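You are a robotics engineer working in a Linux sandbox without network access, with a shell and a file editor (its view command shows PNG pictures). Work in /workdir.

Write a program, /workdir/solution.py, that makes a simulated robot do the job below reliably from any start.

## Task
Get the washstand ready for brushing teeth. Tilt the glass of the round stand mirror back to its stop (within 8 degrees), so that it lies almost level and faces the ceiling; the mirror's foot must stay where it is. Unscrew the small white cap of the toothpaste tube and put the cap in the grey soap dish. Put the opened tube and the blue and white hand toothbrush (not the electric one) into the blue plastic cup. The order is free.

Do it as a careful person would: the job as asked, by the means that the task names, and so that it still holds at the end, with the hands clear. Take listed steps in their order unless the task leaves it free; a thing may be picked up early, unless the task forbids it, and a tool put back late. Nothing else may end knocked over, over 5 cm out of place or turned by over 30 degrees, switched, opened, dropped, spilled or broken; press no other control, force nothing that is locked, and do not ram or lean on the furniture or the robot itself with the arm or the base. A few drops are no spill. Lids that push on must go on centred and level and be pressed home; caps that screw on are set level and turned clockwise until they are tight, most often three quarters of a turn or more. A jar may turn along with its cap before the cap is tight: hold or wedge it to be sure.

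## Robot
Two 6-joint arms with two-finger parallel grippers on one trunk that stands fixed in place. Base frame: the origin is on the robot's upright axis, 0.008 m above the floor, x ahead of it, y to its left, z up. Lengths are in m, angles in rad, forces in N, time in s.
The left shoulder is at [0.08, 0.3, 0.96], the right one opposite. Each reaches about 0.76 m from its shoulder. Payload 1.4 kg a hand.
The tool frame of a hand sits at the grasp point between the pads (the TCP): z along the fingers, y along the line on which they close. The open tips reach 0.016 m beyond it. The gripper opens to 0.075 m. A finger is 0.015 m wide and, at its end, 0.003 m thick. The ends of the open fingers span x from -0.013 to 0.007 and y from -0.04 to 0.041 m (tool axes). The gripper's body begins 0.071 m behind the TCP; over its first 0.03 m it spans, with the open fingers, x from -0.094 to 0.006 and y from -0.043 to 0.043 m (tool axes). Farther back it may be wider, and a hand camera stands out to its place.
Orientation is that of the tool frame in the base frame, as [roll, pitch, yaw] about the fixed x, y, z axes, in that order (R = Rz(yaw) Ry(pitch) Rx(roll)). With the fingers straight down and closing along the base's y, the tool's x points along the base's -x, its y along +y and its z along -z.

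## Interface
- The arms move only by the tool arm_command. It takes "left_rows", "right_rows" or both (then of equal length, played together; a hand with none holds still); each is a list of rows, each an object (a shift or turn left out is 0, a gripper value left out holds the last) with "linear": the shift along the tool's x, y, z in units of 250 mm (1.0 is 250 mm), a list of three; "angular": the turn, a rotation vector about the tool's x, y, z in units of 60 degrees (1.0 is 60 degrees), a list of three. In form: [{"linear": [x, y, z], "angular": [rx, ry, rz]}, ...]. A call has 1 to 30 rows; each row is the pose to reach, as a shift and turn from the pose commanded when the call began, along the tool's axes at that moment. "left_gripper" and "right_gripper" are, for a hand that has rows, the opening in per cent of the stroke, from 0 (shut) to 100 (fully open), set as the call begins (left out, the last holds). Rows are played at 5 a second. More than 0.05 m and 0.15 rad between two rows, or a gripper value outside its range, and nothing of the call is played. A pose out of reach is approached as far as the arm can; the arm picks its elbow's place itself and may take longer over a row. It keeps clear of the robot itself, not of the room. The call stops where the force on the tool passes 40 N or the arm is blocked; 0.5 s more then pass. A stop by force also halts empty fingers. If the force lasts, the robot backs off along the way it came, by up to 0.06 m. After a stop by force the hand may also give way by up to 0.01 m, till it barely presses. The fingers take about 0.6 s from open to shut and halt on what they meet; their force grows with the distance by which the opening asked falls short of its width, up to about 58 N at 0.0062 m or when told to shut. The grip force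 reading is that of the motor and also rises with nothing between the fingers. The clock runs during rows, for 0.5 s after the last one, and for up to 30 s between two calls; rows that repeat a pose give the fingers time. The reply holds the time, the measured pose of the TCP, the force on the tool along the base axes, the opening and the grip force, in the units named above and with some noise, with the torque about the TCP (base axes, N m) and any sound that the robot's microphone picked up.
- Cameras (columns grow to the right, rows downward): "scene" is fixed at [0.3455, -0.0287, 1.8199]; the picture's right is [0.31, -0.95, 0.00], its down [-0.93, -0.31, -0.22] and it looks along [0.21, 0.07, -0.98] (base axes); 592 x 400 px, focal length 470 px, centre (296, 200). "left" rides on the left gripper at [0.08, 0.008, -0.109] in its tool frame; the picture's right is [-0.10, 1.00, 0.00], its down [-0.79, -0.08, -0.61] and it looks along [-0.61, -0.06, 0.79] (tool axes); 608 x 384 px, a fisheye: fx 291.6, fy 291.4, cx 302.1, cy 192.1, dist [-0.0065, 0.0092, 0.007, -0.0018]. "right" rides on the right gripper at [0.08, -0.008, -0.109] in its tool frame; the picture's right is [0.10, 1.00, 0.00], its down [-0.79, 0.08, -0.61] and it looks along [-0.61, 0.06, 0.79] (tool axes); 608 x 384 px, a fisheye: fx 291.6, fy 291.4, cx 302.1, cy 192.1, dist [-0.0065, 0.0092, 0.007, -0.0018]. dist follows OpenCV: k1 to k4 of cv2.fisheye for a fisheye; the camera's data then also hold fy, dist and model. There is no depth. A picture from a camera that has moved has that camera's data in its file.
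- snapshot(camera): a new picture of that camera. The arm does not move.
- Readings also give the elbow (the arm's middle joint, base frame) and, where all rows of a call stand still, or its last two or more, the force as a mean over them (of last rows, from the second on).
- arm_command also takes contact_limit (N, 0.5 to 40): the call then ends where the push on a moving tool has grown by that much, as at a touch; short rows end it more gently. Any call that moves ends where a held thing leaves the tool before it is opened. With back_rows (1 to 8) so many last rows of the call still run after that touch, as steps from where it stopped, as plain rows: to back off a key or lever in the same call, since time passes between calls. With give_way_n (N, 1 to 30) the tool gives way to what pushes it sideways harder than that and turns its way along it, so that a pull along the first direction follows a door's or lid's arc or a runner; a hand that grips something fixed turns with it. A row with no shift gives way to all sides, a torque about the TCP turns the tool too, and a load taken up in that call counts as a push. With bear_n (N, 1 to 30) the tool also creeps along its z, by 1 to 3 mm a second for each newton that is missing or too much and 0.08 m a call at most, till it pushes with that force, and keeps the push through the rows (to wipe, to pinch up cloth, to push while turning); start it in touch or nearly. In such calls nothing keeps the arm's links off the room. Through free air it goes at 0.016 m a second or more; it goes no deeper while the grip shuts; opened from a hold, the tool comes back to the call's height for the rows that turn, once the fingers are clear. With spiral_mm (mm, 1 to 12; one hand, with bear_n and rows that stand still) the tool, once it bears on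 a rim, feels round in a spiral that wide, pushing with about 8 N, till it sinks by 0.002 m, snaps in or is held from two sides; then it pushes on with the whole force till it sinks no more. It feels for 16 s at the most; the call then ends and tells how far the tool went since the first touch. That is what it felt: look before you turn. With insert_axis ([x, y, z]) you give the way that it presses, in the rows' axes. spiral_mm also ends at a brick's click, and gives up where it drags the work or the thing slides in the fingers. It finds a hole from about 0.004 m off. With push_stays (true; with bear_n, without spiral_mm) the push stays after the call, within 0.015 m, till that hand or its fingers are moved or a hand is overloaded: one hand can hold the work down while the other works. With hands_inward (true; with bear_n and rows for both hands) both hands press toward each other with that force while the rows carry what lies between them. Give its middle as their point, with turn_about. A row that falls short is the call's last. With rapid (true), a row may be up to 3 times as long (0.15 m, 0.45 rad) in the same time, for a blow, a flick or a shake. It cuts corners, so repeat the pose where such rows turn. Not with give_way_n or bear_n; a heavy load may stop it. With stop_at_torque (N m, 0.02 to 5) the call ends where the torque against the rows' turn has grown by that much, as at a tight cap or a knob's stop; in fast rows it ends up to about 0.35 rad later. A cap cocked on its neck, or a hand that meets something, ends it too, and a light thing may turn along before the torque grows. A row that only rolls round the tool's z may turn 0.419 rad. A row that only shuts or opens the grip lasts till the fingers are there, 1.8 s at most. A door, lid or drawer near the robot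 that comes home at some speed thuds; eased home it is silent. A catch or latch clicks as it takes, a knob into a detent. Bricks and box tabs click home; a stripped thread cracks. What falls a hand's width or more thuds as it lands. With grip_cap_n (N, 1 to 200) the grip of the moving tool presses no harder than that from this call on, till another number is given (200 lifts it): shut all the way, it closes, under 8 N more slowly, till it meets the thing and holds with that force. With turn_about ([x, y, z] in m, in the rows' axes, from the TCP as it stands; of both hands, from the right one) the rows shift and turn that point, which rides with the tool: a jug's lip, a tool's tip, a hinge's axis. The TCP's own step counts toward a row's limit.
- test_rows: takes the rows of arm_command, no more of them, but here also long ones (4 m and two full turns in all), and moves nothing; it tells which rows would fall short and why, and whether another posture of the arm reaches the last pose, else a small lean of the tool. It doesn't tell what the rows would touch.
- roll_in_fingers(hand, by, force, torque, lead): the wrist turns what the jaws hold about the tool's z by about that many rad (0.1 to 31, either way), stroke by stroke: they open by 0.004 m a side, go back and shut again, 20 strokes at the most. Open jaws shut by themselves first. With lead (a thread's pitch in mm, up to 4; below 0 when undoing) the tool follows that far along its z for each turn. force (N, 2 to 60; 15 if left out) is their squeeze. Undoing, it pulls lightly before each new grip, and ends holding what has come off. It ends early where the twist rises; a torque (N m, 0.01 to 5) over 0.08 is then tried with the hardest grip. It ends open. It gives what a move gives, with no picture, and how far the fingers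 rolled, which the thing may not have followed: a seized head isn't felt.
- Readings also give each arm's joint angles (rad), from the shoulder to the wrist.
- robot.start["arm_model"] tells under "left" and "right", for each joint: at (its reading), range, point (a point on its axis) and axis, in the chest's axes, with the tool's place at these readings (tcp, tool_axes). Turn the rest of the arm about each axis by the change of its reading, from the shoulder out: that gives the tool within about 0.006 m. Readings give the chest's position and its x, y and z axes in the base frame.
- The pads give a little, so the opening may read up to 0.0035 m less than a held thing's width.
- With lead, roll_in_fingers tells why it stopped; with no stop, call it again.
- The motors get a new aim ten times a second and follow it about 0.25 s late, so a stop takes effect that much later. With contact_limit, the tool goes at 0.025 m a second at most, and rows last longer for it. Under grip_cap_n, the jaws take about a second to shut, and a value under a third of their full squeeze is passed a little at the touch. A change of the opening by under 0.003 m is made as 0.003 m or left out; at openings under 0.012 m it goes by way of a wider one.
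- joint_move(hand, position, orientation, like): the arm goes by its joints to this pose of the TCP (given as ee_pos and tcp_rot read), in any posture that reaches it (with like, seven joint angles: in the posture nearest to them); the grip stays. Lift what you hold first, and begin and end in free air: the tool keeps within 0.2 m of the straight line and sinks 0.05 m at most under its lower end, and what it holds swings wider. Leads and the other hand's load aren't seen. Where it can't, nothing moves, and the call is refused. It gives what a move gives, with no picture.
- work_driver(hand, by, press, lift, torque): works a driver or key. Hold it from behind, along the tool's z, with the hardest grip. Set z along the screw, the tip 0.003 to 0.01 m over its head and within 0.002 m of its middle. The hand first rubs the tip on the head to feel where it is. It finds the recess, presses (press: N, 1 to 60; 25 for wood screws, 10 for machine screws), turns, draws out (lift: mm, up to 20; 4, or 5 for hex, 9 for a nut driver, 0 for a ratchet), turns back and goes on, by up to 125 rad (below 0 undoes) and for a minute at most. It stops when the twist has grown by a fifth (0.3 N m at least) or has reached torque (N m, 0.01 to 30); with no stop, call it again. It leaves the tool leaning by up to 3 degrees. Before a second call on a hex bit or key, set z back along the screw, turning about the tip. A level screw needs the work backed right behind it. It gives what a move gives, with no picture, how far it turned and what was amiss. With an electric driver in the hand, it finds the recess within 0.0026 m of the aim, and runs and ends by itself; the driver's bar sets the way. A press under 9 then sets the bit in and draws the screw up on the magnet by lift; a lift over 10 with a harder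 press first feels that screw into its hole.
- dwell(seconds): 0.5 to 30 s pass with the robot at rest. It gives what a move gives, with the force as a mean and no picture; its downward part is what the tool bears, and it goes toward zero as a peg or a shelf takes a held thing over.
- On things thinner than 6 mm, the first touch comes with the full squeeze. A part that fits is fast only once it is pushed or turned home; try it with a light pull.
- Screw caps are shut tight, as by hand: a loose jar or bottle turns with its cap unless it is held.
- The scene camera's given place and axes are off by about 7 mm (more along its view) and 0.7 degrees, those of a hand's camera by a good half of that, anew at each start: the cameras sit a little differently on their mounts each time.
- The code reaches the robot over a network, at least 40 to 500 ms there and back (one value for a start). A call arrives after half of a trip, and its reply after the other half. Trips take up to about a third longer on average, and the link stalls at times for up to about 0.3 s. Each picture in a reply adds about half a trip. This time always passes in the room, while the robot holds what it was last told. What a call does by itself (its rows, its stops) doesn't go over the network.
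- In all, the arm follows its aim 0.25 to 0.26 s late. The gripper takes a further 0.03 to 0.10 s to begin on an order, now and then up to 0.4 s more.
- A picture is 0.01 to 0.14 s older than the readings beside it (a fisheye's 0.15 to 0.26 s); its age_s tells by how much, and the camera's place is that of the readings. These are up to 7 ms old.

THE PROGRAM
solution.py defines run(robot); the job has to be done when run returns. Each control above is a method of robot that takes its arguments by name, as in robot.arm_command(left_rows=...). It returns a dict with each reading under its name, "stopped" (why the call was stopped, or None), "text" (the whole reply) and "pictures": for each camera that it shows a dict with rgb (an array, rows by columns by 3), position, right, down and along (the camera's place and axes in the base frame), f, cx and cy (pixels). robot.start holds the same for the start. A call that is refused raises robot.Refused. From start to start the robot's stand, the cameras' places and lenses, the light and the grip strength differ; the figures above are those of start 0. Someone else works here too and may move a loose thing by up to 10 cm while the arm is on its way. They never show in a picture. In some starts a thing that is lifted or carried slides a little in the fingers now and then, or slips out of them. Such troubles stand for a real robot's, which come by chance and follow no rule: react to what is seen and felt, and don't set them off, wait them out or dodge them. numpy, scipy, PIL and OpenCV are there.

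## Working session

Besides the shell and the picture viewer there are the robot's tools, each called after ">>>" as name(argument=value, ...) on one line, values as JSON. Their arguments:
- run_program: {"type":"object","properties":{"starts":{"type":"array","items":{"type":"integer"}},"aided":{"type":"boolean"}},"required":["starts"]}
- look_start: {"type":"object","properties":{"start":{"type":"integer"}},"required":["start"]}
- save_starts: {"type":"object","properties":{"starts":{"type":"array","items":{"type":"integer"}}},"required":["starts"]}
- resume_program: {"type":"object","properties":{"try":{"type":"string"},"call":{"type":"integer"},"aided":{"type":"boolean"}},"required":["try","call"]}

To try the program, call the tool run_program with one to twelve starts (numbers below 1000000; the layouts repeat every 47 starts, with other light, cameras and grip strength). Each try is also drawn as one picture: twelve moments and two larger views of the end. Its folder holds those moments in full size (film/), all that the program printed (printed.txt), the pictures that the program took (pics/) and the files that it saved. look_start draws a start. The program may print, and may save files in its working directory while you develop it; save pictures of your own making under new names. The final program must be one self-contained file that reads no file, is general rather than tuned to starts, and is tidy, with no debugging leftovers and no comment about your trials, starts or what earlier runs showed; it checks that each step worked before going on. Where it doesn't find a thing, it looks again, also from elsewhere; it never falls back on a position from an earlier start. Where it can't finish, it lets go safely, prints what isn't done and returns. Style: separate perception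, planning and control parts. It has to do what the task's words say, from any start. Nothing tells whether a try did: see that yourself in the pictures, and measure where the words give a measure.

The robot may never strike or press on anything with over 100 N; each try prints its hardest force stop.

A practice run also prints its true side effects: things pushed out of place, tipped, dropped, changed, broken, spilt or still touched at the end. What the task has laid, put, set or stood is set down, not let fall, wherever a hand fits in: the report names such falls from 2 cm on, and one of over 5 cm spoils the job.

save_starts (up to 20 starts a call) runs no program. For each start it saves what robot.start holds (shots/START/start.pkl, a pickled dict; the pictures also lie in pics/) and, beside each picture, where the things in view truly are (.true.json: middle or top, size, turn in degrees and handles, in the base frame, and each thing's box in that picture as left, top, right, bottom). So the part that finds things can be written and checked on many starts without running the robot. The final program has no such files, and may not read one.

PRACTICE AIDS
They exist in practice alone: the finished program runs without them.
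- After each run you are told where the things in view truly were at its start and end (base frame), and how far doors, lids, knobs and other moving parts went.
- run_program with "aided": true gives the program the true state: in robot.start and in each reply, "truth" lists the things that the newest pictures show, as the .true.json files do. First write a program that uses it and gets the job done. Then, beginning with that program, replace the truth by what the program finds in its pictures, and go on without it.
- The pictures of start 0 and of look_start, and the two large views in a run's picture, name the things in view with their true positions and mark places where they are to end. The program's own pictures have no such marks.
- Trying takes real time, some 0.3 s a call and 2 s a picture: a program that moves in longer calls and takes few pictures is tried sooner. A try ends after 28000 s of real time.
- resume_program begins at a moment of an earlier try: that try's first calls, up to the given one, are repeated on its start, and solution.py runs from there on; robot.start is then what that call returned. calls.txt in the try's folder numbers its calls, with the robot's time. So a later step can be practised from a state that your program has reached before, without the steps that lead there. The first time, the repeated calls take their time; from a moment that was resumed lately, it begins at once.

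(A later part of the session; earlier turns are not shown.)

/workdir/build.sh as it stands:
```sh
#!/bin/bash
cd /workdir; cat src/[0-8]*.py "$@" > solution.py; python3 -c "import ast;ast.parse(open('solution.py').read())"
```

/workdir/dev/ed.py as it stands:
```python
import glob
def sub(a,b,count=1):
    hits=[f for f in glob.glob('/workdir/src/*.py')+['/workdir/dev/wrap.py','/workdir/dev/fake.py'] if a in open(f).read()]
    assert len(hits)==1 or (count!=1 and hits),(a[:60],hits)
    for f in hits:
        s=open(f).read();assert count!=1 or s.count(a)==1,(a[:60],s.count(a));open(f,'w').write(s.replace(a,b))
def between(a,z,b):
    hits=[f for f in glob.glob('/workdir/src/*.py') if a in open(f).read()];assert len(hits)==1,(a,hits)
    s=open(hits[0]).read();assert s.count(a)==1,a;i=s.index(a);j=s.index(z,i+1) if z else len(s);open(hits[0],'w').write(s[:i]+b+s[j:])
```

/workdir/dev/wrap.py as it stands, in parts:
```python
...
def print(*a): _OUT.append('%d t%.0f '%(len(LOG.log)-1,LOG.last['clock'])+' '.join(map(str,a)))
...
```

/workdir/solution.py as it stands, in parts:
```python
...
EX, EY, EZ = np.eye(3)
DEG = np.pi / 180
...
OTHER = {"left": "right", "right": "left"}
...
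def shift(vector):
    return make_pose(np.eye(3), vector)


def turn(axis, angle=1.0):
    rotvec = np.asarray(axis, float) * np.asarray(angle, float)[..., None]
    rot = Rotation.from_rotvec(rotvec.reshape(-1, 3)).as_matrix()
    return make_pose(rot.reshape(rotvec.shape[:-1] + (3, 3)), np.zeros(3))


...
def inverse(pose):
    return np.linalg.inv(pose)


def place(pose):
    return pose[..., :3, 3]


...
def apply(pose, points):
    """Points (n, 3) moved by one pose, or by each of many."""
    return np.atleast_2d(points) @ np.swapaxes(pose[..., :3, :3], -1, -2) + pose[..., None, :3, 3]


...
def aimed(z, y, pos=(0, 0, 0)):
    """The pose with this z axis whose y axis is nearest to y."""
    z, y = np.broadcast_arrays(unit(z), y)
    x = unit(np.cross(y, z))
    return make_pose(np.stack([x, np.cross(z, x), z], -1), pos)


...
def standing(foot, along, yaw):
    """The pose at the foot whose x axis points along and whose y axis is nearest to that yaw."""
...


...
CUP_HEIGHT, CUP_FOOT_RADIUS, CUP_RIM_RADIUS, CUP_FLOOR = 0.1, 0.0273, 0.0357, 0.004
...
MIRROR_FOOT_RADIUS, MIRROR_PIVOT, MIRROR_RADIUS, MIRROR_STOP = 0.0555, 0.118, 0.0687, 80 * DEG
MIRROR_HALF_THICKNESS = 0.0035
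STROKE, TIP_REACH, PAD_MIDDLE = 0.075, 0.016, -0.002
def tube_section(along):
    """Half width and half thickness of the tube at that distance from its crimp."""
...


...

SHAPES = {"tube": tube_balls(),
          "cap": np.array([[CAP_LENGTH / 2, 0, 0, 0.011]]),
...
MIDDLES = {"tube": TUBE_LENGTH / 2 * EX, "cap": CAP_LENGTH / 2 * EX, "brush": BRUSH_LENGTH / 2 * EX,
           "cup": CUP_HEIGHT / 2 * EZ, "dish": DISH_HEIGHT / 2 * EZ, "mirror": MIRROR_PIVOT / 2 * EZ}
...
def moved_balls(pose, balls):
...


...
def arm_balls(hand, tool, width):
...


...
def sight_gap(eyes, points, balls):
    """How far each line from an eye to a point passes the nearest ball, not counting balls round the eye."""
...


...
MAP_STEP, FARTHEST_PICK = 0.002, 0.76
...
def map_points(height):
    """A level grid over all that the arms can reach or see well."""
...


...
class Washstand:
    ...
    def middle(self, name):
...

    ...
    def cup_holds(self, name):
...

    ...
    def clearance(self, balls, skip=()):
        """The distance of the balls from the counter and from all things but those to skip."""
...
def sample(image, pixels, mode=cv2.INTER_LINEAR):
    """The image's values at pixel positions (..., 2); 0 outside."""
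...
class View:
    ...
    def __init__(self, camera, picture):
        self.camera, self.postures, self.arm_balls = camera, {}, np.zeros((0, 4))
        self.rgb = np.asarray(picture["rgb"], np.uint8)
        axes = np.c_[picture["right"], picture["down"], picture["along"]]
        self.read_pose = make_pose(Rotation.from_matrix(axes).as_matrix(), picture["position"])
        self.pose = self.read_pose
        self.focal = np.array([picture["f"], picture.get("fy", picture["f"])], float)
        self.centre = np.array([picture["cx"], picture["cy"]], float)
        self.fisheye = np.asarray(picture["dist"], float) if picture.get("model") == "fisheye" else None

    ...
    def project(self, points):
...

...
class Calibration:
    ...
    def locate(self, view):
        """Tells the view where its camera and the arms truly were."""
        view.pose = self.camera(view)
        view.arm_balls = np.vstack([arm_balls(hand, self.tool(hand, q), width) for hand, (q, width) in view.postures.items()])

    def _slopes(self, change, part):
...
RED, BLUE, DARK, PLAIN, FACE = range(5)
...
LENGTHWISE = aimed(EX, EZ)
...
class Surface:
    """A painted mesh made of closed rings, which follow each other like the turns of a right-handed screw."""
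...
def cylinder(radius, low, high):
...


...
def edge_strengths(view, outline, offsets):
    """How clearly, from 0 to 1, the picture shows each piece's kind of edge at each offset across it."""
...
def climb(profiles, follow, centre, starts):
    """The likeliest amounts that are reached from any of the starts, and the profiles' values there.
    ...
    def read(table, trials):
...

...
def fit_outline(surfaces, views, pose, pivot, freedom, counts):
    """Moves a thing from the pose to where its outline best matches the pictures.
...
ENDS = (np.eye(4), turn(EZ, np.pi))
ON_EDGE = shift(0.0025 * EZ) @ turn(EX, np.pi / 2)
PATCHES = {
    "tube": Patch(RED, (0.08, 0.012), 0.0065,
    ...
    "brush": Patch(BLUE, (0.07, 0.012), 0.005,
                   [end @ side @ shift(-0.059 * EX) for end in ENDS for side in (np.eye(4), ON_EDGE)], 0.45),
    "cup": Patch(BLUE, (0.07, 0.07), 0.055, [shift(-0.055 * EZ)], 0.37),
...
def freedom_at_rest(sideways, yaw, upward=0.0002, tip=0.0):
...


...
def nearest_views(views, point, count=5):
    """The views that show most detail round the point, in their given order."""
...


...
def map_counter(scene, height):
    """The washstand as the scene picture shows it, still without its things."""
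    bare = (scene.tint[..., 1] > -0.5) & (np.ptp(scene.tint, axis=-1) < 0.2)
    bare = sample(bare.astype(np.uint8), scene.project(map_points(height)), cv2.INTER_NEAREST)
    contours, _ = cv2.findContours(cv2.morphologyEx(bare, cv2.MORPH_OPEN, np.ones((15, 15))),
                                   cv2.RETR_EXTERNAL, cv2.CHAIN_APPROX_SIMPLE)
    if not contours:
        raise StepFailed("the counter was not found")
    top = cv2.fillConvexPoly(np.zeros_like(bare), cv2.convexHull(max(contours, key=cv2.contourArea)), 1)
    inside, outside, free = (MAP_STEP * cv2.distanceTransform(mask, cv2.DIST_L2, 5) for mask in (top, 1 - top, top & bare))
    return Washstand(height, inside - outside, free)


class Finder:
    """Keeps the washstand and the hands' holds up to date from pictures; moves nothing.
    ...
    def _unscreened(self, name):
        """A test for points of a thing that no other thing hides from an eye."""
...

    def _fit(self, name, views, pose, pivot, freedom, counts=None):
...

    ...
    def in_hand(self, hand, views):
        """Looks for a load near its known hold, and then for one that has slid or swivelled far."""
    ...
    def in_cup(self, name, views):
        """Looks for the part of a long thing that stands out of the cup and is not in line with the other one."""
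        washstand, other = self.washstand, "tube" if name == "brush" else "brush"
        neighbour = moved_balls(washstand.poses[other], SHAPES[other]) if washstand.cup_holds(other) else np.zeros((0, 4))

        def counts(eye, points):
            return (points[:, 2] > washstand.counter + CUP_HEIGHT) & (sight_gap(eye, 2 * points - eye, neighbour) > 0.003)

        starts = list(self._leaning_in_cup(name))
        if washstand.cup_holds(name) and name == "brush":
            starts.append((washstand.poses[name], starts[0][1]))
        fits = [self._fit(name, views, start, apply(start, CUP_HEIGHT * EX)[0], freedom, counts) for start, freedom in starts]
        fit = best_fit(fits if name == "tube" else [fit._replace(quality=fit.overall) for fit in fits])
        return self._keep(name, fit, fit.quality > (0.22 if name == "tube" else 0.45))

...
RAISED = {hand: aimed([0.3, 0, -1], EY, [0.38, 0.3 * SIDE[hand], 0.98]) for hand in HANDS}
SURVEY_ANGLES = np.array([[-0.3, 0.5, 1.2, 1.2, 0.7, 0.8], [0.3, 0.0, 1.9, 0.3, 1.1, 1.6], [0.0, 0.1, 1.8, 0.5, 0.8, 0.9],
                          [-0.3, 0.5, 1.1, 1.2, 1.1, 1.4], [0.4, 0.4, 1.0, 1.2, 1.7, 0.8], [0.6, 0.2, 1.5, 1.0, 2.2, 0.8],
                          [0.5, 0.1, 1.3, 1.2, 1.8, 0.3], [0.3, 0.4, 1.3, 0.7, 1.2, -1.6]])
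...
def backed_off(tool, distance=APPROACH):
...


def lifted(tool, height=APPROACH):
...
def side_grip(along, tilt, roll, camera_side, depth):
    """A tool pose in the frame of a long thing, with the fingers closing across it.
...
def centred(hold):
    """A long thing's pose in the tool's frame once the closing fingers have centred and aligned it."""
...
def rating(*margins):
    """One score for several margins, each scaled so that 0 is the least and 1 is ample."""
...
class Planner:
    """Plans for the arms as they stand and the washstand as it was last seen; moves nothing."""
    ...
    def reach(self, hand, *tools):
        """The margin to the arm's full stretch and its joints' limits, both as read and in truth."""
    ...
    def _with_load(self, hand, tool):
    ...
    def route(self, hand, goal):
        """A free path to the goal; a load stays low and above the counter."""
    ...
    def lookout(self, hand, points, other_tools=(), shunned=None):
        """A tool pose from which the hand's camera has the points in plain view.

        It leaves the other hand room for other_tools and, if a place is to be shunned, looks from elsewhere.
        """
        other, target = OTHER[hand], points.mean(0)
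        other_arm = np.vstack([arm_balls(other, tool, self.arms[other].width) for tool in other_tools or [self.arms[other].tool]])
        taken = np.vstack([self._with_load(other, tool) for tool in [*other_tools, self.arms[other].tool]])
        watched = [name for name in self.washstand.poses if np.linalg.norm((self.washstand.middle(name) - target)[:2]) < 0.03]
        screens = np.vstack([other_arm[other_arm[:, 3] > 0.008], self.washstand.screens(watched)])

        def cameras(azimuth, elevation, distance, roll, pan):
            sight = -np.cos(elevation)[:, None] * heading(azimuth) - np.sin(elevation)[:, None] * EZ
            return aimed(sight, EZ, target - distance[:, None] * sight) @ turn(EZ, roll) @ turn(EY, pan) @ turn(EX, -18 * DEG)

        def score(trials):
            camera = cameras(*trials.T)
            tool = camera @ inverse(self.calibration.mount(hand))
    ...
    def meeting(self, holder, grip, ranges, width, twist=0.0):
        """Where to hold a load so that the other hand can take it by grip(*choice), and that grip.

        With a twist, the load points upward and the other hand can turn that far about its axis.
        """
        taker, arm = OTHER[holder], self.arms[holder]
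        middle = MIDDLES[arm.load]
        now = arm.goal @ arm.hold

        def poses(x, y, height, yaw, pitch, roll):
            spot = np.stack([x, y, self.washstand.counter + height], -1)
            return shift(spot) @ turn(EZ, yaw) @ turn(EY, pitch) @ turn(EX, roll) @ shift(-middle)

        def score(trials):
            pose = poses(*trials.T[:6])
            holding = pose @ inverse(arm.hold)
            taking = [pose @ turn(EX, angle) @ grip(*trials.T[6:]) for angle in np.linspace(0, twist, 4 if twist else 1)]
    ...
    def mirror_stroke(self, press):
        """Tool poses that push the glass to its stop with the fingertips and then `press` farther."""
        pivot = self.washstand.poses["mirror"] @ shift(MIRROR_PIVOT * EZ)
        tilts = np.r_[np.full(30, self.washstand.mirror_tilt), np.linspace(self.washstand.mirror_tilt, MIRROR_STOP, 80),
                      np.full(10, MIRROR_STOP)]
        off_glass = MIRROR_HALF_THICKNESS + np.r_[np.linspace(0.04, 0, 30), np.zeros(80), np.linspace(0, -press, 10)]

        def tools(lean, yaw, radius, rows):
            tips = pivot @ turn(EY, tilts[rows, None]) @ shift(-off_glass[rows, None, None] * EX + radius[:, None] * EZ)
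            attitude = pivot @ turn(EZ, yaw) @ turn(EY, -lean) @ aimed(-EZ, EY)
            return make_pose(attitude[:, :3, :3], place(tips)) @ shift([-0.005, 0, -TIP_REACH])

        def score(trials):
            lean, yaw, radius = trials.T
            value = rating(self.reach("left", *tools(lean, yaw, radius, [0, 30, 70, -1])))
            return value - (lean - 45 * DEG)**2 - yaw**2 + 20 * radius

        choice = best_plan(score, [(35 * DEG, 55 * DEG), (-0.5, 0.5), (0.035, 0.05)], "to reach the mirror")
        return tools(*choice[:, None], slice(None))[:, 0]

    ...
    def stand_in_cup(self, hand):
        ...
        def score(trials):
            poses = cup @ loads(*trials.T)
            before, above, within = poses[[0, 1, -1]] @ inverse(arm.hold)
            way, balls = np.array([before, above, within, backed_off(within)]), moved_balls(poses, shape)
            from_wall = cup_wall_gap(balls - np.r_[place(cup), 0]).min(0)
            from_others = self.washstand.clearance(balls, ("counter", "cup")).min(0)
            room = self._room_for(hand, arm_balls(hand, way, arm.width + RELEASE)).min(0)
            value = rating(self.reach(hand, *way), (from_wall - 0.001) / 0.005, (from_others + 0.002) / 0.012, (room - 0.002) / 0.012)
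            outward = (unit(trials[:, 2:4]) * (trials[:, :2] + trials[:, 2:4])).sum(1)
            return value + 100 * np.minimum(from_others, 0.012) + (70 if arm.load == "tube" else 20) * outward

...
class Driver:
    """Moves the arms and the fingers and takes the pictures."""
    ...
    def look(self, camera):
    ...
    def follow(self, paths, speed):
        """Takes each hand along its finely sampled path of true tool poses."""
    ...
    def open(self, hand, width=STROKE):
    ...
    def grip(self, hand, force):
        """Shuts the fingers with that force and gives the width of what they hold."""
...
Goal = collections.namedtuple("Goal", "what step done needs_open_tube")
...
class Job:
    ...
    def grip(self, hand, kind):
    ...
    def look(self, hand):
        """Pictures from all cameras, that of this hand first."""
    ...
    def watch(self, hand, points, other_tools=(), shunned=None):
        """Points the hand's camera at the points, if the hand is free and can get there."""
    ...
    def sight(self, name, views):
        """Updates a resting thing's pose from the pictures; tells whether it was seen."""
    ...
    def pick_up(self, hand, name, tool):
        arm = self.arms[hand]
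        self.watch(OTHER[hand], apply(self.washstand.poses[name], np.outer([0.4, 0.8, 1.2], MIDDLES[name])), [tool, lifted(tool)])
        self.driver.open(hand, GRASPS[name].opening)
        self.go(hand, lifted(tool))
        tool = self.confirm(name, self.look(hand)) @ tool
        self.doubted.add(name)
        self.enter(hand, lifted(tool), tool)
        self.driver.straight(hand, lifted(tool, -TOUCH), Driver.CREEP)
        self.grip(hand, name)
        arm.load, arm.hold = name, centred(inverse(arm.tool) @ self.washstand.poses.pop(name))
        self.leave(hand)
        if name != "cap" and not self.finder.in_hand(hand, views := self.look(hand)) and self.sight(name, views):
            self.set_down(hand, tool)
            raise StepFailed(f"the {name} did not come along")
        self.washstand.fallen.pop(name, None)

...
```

```bash
cd /workdir; cp -r src /tmp/src_bak1; python3 - <<'E'
import glob
R={
('15',152):'''        return np.vstack([np.zeros((0, 4))] + [moved_balls(self.poses[name], balls) for name, balls in shapes.items()
                                               if name in self.poses and name not in skip])''',
('15',153):None,
('20',67):'''                size = round(self.focal[0] * radius / distances[i])
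                cv2.circle(depth, pixels[i].tolist(), size, distances[i] - radius, -1)''',
('20',271):'''        view.arm_balls = np.vstack([arm_balls(hand, self.tool(hand, q), width)
                                    for hand, (q, width) in view.postures.items()])''',
('30',77):'''    end = np.array(cap if capped else nozzle)[:, [0, 1, 1]]
    profile = np.vstack([np.column_stack([along, *tube_section(along)]), end])''',
('30',109):'''    "glass": [Surface(apply(LENGTHWISE, cylinder(MIRROR_RADIUS, -GLASS_THICKNESS / 2, GLASS_THICKNESS / 2)), PLAIN)],''',
('30',179):'''        follow = np.vstack([np.c_[part.across, np.cross(part.points - pivot, part.across)] @ motions[view.camera].T''',
('30',180):'''                            for view, part in outlines.items()])''',
('30',181):'''        offsets = step * np.arange(-35, 36)
        strengths = np.vstack([edge_strengths(view, part, offsets) for view, part in outlines.items()])''',
('30',184):'''        profiles = (strengths * (worth * whole.length)[:, None]).astype(np.float32)
        amounts, values = climb(profiles, follow / step, amounts, starts)''',
('30',212):'''    values = [sample(image, view.project(points)) for view, image in zip(views, images)]
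    level = (seen * values).sum(0) / (seen.sum(0) + 0.3)''',
('30',240):'''                  [end @ side @ shift(-0.093 * EX) for end in ENDS for side in TUBE_SIDES], 0.32),''',
('30',281):'''    inside, outside, free = (MAP_STEP * cv2.distanceTransform(mask, cv2.DIST_L2, 5)
                             for mask in (top, 1 - top, top & bare))''',
('30',303):'''        counts = counts or self._unscreened(name)
        return fit_outline(surfaces, nearest_views(views, pivot), pose, pivot, freedom, counts)''',
('30',372):'''        """Poses in which the brush, or a flat side of the tube, may lean on the cup's rim, each with its freedom."""''',
('30',377):'''                freedom = freedom_at_rest(0.005, 0.25, 0.002, 0.1)
                yield standing(floor - 0.008 * out, 0.037 * out + CUP_HEIGHT * EZ, way), freedom''',
('30',382):'''                along = (0.028 - foot) * out + CUP_HEIGHT * EZ
                yield standing(floor + foot * out, along, way + side * np.pi / 2), freedom''',
('30',387):'''        neighbour = moved_balls(washstand.poses[other], SHAPES[other]) if washstand.cup_holds(other) else NO_BALLS''',
('30',390):'''            apart = sight_gap(eye, 2 * points - eye, neighbour) > 0.003
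            return apart & (points[:, 2] > washstand.counter + CUP_HEIGHT)''',
('30',395):'''        fits = [self._fit(name, views, start, apply(start, CUP_HEIGHT * EX)[0], freedom, counts)
                for start, freedom in starts]''',
('30',427):'''        cells = np.dstack([map_points(height), 0 * region])[:, :, None]
        region &= washstand.clearance(cells, ("cap", "counter")) > 0.004''',
('50',7):'''SURVEY_ANGLES = np.array([[-0.3, 0.5, 1.2, 1.2, 0.7, 0.8], [0.3, 0.0, 1.9, 0.3, 1.1, 1.6],
                          [0.0, 0.1, 1.8, 0.5, 0.8, 0.9], [-0.3, 0.5, 1.1, 1.2, 1.1, 1.4],''',
('50',8):'''                          [0.4, 0.4, 1.0, 1.2, 1.7, 0.8], [0.6, 0.2, 1.5, 1.0, 2.2, 0.8],''',
('50',157):'''        arm = self.arms[other]
        other_arm = np.vstack([arm_balls(other, tool, arm.width) for tool in other_tools or [arm.tool]])''',
('50',158):'''        taken = np.vstack([self._with_load(other, tool) for tool in [*other_tools, arm.tool]])''',
('50',159):'''        watched = [name for name in self.washstand.poses
                   if np.linalg.norm((self.washstand.middle(name) - target)[:2]) < 0.03]''',
('50',164):'''            camera = aimed(sight, EZ, target - distance[:, None] * sight)
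            return camera @ turn(EZ, roll) @ turn(EY, pan) @ turn(EX, -18 * DEG)''',
('50',175):'''            _, elevation, distance, _, pan = trials.T
            value = rating(reach, room / 0.03) + 100 * sight - 8 * distance - pan**2 - (elevation - 0.8)**2''',
('50',176):'''            if shunned is not None:
                value += 12 * np.minimum(np.linalg.norm(place(camera) - shunned, axis=1), 0.15)
            return value''',
('50',191):'''            grip = turn(EZ, askew) @ side_grip(0, tilt, roll, camera_side, 0.004)
            tool = level @ shift(np.multiply.outer(along, EX)) @ grip''',
('50',244):'''            taking = [pose @ turned @ grip(*trials.T[6:]) for turned in turns]''',
('50',245):'''            holding = np.array([holding, backed_off(holding)])
            taking = np.array(taking + [backed_off(taking[0]), backed_off(taking[-1])])''',
('50',254):'''            ends = moved_balls(pose, SHAPES[arm.load][[0, -1]])
            margins[3] = np.minimum(margins[3], (self.washstand.clearance(ends) - 0.02) / 0.02)''',
('50',258):'''        pitches = (-1.2, -0.3 if twist else 1.2)
        where = [(0.4, 0.65), (-0.15, 0.15), (0.05, 0.25), (-np.pi, np.pi), pitches, (-np.pi, np.pi)]''',
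('50',318):'''            distance = np.linalg.norm(place(load) - centre, axis=1)
            return 2 * rating((free - 0.015) / 0.03) - 1.5 * load[:, 1, 0] - 8 * distance''',
('50',352):'''            value = rating(self.reach(hand, *way), (from_wall - 0.001) / 0.005, (from_others + 0.002) / 0.012,
                           (room - 0.002) / 0.012)''',
('70',38):'''            speed = Driver.CARRY if self.arms[hand].load else Driver.FAST
            self.driver.follow({hand: self.planner.route(hand, goal)}, speed)''',
('70',130):'''        self.finder = Finder(self.washstand, self.arms, scene)
        self.planner = Planner(self.calibration, self.arms, self.washstand)''',
('70',201):'''        points = apply(self.washstand.poses[name], np.outer([0.4, 0.8, 1.2], MIDDLES[name]))
        self.watch(OTHER[hand], points, [tool, lifted(tool)])''',
('70',239):'''        """Picks a thing up in the first of the ways (a hand and its grips) that can be planned; gives that hand."""''',
('70',288):'''        taking.hold = centred(inverse(taking.tool) @ giving.tool @ giving.hold)
        taking.load, taking.way_out = giving.load, None''',
('70',469):'''            *(Goal(f"putting the {name} in the cup", functools.partial(self.put_in_cup, name),
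                   functools.partial(self.is_in_cup, name), name == "tube") for name in ("tube", "brush")),''',
('70',470):None,
}
for f in glob.glob('src/*.py'):
    L=open(f).read().split('\n');k=f[4:6]
    for (kk,i),v in R.items():
        if kk==k:
            if v is None or len(L[i-1])<=120: print('replacing short/removed:',L[i-1][:90])
            L[i-1]=v
    open(f,'w').write('\n'.join(l for l in L if l is not None))
import sys;sys.path.insert(0,'/workdir/dev')
from ed import *
sub('MIRROR_HALF_THICKNESS = 0.0035','GLASS_THICKNESS = 0.007')
sub('off_glass = MIRROR_HALF_THICKNESS +','off_glass = GLASS_THICKNESS / 2 +')
sub('''        return np.vstack([np.zeros((0, 4))] + [moved_balls(self.poses[name], balls) for name, balls in shapes.items()
                                               if name''','''        return np.vstack([NO_BALLS] + [moved_balls(self.poses[name], balls) for name, balls in shapes.items()
                                       if name''')
sub('camera, {}, np.zeros((0, 4))','camera, {}, NO_BALLS')
sub('''SHAPES = {"tube"''','''NO_BALLS = np.zeros((0, 4))
SHAPES = {"tube"''')
sub('''ON_EDGE = shift(0.0025 * EZ) @ turn(EX, np.pi / 2)
''','''TUBE_SIDES = turn(EY, -3.7 * DEG) @ turn(EX, [0, np.pi])
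BRUSH_SIDES = (np.eye(4), shift(0.0025 * EZ) @ turn(EX, np.pi / 2))
''')
sub('for side in (np.eye(4), ON_EDGE)]','for side in BRUSH_SIDES]')
sub('''        if name != "cap" and not self.finder.in_hand(hand, views := self.look(hand)) and self.sight(name, views):
''','''        views = self.look(hand)
        if name != "cap" and not self.finder.in_hand(hand, views) and self.sight(name, views):
''')
E
awk 'length>120 {print FILENAME":"FNR": "$0}' src/*.py; ./build.sh; python3 - <<'E'
import ast,collections
src=open('/workdir/solution.py').read();t=ast.parse(src)
use=collections.Counter()
for n in ast.walk(t):
    if isinstance(n,ast.Name) and isinstance(n.ctx,ast.Load): use[n.id]+=1
    if isinstance(n,ast.Attribute) and isinstance(n.ctx,ast.Load): use[n.attr]+=1
D=set()
for n in ast.walk(t):
    if isinstance(n,(ast.FunctionDef,ast.ClassDef)): D.add(n.name)
    if isinstance(n,ast.Name) and isinstance(n.ctx,ast.Store): D.add(n.id)
    if isinstance(n,ast.Attribute) and isinstance(n.ctx,ast.Store): D.add(n.attr)
    if isinstance(n,ast.arg): D.add(n.arg)
print('unused',[d for d in D if not use[d]])
for f in ast.walk(t):
    if isinstance(f,ast.FunctionDef):
        st={n.id for n in ast.walk(f) if isinstance(n,ast.Name) and isinstance(n.ctx,ast.Store)}|{a.arg for a in f.args.args};ld={n.id for n in ast.walk(f) if isinstance(n,ast.Name) and isinstance(n.ctx,ast.Load)}
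        if st-ld-{'_','self'}: print(f.name,st-ld)
E
cd dev; OMP_NUM_THREADS=1 python3 fake.py 3 & OMP_NUM_THREADS=1 python3 fake.py 44; wait; cd ..; ./build.sh dev/wrap.py
```

```text
replacing short/removed:         taken = np.vstack([self._with_load(other, tool) for tool in [*other_tools, self.ar
replacing short/removed:                             for view, outline in outlines.items()])
replacing short/removed:             Goal("putting the tube in the cup", lambda: self.put_in_cup("tube"), lambda: s
replacing short/removed:             Goal("putting the brush in the cup", lambda: self.put_in_cup("brush"), lambda:
replacing short/removed:         return np.vstack([np.zeros((0, 4)), *present])
unused ['__init__', 'now', '_', 'run']
meeting {'now'}
44 3 Traceback (most recent call last):
  File "/workdir/dev/fake.py", line 38, in <module>
    t=time.time();f=Fake(n);print(n,end=' ');run(f);print('   clock %.0f calls %d pics %d cpu %.0f'%(f.t,f.calls,f.pics,time.time()-t),flush=True)
                                             ~~~^^^
  File "/workdir/src/70_job.py", line 490, in run
    undone = Job(robot).do()
  File "/workdir/src/70_job.py", line 478, in do
    and self.attempt(goal.step, goal.done)]
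        ~~~~~~~~~~~~^^^^^^^^^^^^^^^^^^^^^^
  File "/workdir/src/70_job.py", line 459, in attempt
    step()
    ~~~~^^
  File "/workdir/src/70_job.py", line 329, in unscrew_cap
    self.hand_over("right", "flat tube", flat_grip, [(0.06, 0.07), (-0.2, 0.5), (-1, 1), (-1, 1)])
    ~~~~~~~~~~~~~~^^^^^^^^^^^^^^^^^^^^^^^^^^^^^^^^^^^^^^^^^^^^^^^^^^^^^^^^^^^^^^^^^^^^^^^^^^^^^^^^
  File "/workdir/src/70_job.py", line 290, in hand_over
    self.meet(giver, kind, grip, ranges)
    ~~~~~~~~~^^^^^^^^^^^^^^^^^^^^^^^^^^^
  File "/workdir/src/70_job.py", line 277, in meet
    holding, taking = self.planner.meeting(holder, grip, ranges, GRASPS[kind].opening, twist)
                      ~~~~~~~~~~~~~~~~~~~~^^^^^^^^^^^^^^^^^^^^^^^^^^^^^^^^^^^^^^^^^^^^^^^^^^^
  File "/workdir/src/50_planning.py", line 270, in meeting
    choice = best_plan(score, where + ranges, f"to bring the {arm.load} to the {taker} hand", count=30000)
  File "/workdir/src/50_planning.py", line 87, in best_plan
    choice, value = maximise(score, low, high, count, seed=seed)
                    ~~~~~~~~^^^^^^^^^^^^^^^^^^^^^^^^^^^^^^^^^^^^
  File "/workdir/src/10_geometry.py", line 175, in maximise
    scores = score(trials)
  File "/workdir/src/50_planning.py", line 252, in score
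    taking = [pose @ turned @ grip(*trials.T[6:]) for turned in turns]
                                                                ^^^^^
NameError: name 'turns' is not defined. Did you mean: 'turn'?
Traceback (most recent call last):
  File "/workdir/dev/fake.py", line 38, in <module>
    t=time.time();f=Fake(n);print(n,end=' ');run(f);print('   clock %.0f calls %d pics %d cpu %.0f'%(f.t,f.calls,f.pics,time.time()-t),flush=True)
                                             ~~~^^^
  File "/workdir/src/70_job.py", line 490, in run
    undone = Job(robot).do()
  File "/workdir/src/70_job.py", line 478, in do
    and self.attempt(goal.step, goal.done)]
        ~~~~~~~~~~~~^^^^^^^^^^^^^^^^^^^^^^
  File "/workdir/src/70_job.py", line 459, in attempt
    step()
    ~~~~^^
  File "/workdir/src/70_job.py", line 329, in unscrew_cap
    self.hand_over("right", "flat tube", flat_grip, [(0.06, 0.07), (-0.2, 0.5), (-1, 1), (-1, 1)])
    ~~~~~~~~~~~~~~^^^^^^^^^^^^^^^^^^^^^^^^^^^^^^^^^^^^^^^^^^^^^^^^^^^^^^^^^^^^^^^^^^^^^^^^^^^^^^^^
  File "/workdir/src/70_job.py", line 290, in hand_over
    self.meet(giver, kind, grip, ranges)
    ~~~~~~~~~^^^^^^^^^^^^^^^^^^^^^^^^^^^
  File "/workdir/src/70_job.py", line 277, in meet
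    holding, taking = self.planner.meeting(holder, grip, ranges, GRASPS[kind].opening, twist)
                      ~~~~~~~~~~~~~~~~~~~~^^^^^^^^^^^^^^^^^^^^^^^^^^^^^^^^^^^^^^^^^^^^^^^^^^^
  File "/workdir/src/50_planning.py", line 270, in meeting
    choice = best_plan(score, where + ranges, f"to bring the {arm.load} to the {taker} hand", count=30000)
  File "/workdir/src/50_planning.py", line 87, in best_plan
    choice, value = maximise(score, low, high, count, seed=seed)
                    ~~~~~~~~^^^^^^^^^^^^^^^^^^^^^^^^^^^^^^^^^^^^
  File "/workdir/src/10_geometry.py", line 175, in maximise
    scores = score(trials)
  File "/workdir/src/50_planning.py", line 252, in score
    taking = [pose @ turned @ grip(*trials.T[6:]) for turned in turns]
                                                                ^^^^^
NameError: name 'turns' is not defined. Did you mean: 'turn'?
```

```bash
cd /workdir; python3 - <<'E'
import sys;sys.path.insert(0,'/workdir/dev')
from ed import *
sub('''        now = arm.goal @ arm.hold
''','''        turns = turn(EX, np.linspace(0, twist, 4 if twist else 1))
''')
E
cat > dev/lint.py <<'E'
import ast,collections,symtable,builtins
src=open('/workdir/solution.py').read();t=ast.parse(src)
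top=symtable.symtable(src,'s','exec');G={s.get_name() for s in top.get_symbols() if s.is_assigned() or s.is_imported() or s.is_namespace()}|set(dir(builtins))
def walk(tb):
    for s in tb.get_symbols():
        if s.is_global() and s.is_referenced() and s.get_name() not in G: print('undefined',tb.get_name(),s.get_name())
    for c in tb.get_children(): walk(c)
walk(top)
use=collections.Counter();D=set()
for n in ast.walk(t):
    if isinstance(n,ast.Name): use[n.id]+=isinstance(n.ctx,ast.Load);D.add(n.id)
    if isinstance(n,ast.Attribute): use[n.attr]+=isinstance(n.ctx,ast.Load);D.add(n.attr)
    if isinstance(n,(ast.FunctionDef,ast.ClassDef)): D.add(n.name)
print('unused',[d for d in D if not use[d]],'long',sum(len(l)>120 for l in src.split('\n')),'lines',src.count('\n'))
E
./build.sh; python3 dev/lint.py; cd dev; (OMP_NUM_THREADS=1 python3 fake.py 3 & OMP_NUM_THREADS=1 python3 fake.py 44; wait) 2>&1 | tail -8; cd ..; ./build.sh dev/wrap.py
```

```text
unused ['_', 'run', '__init__'] long 0 lines 2204
44 The washstand is ready.
   clock 297 calls 114 pics 83 cpu 90
3 The washstand is ready.
   clock 297 calls 114 pics 83 cpu 90
```

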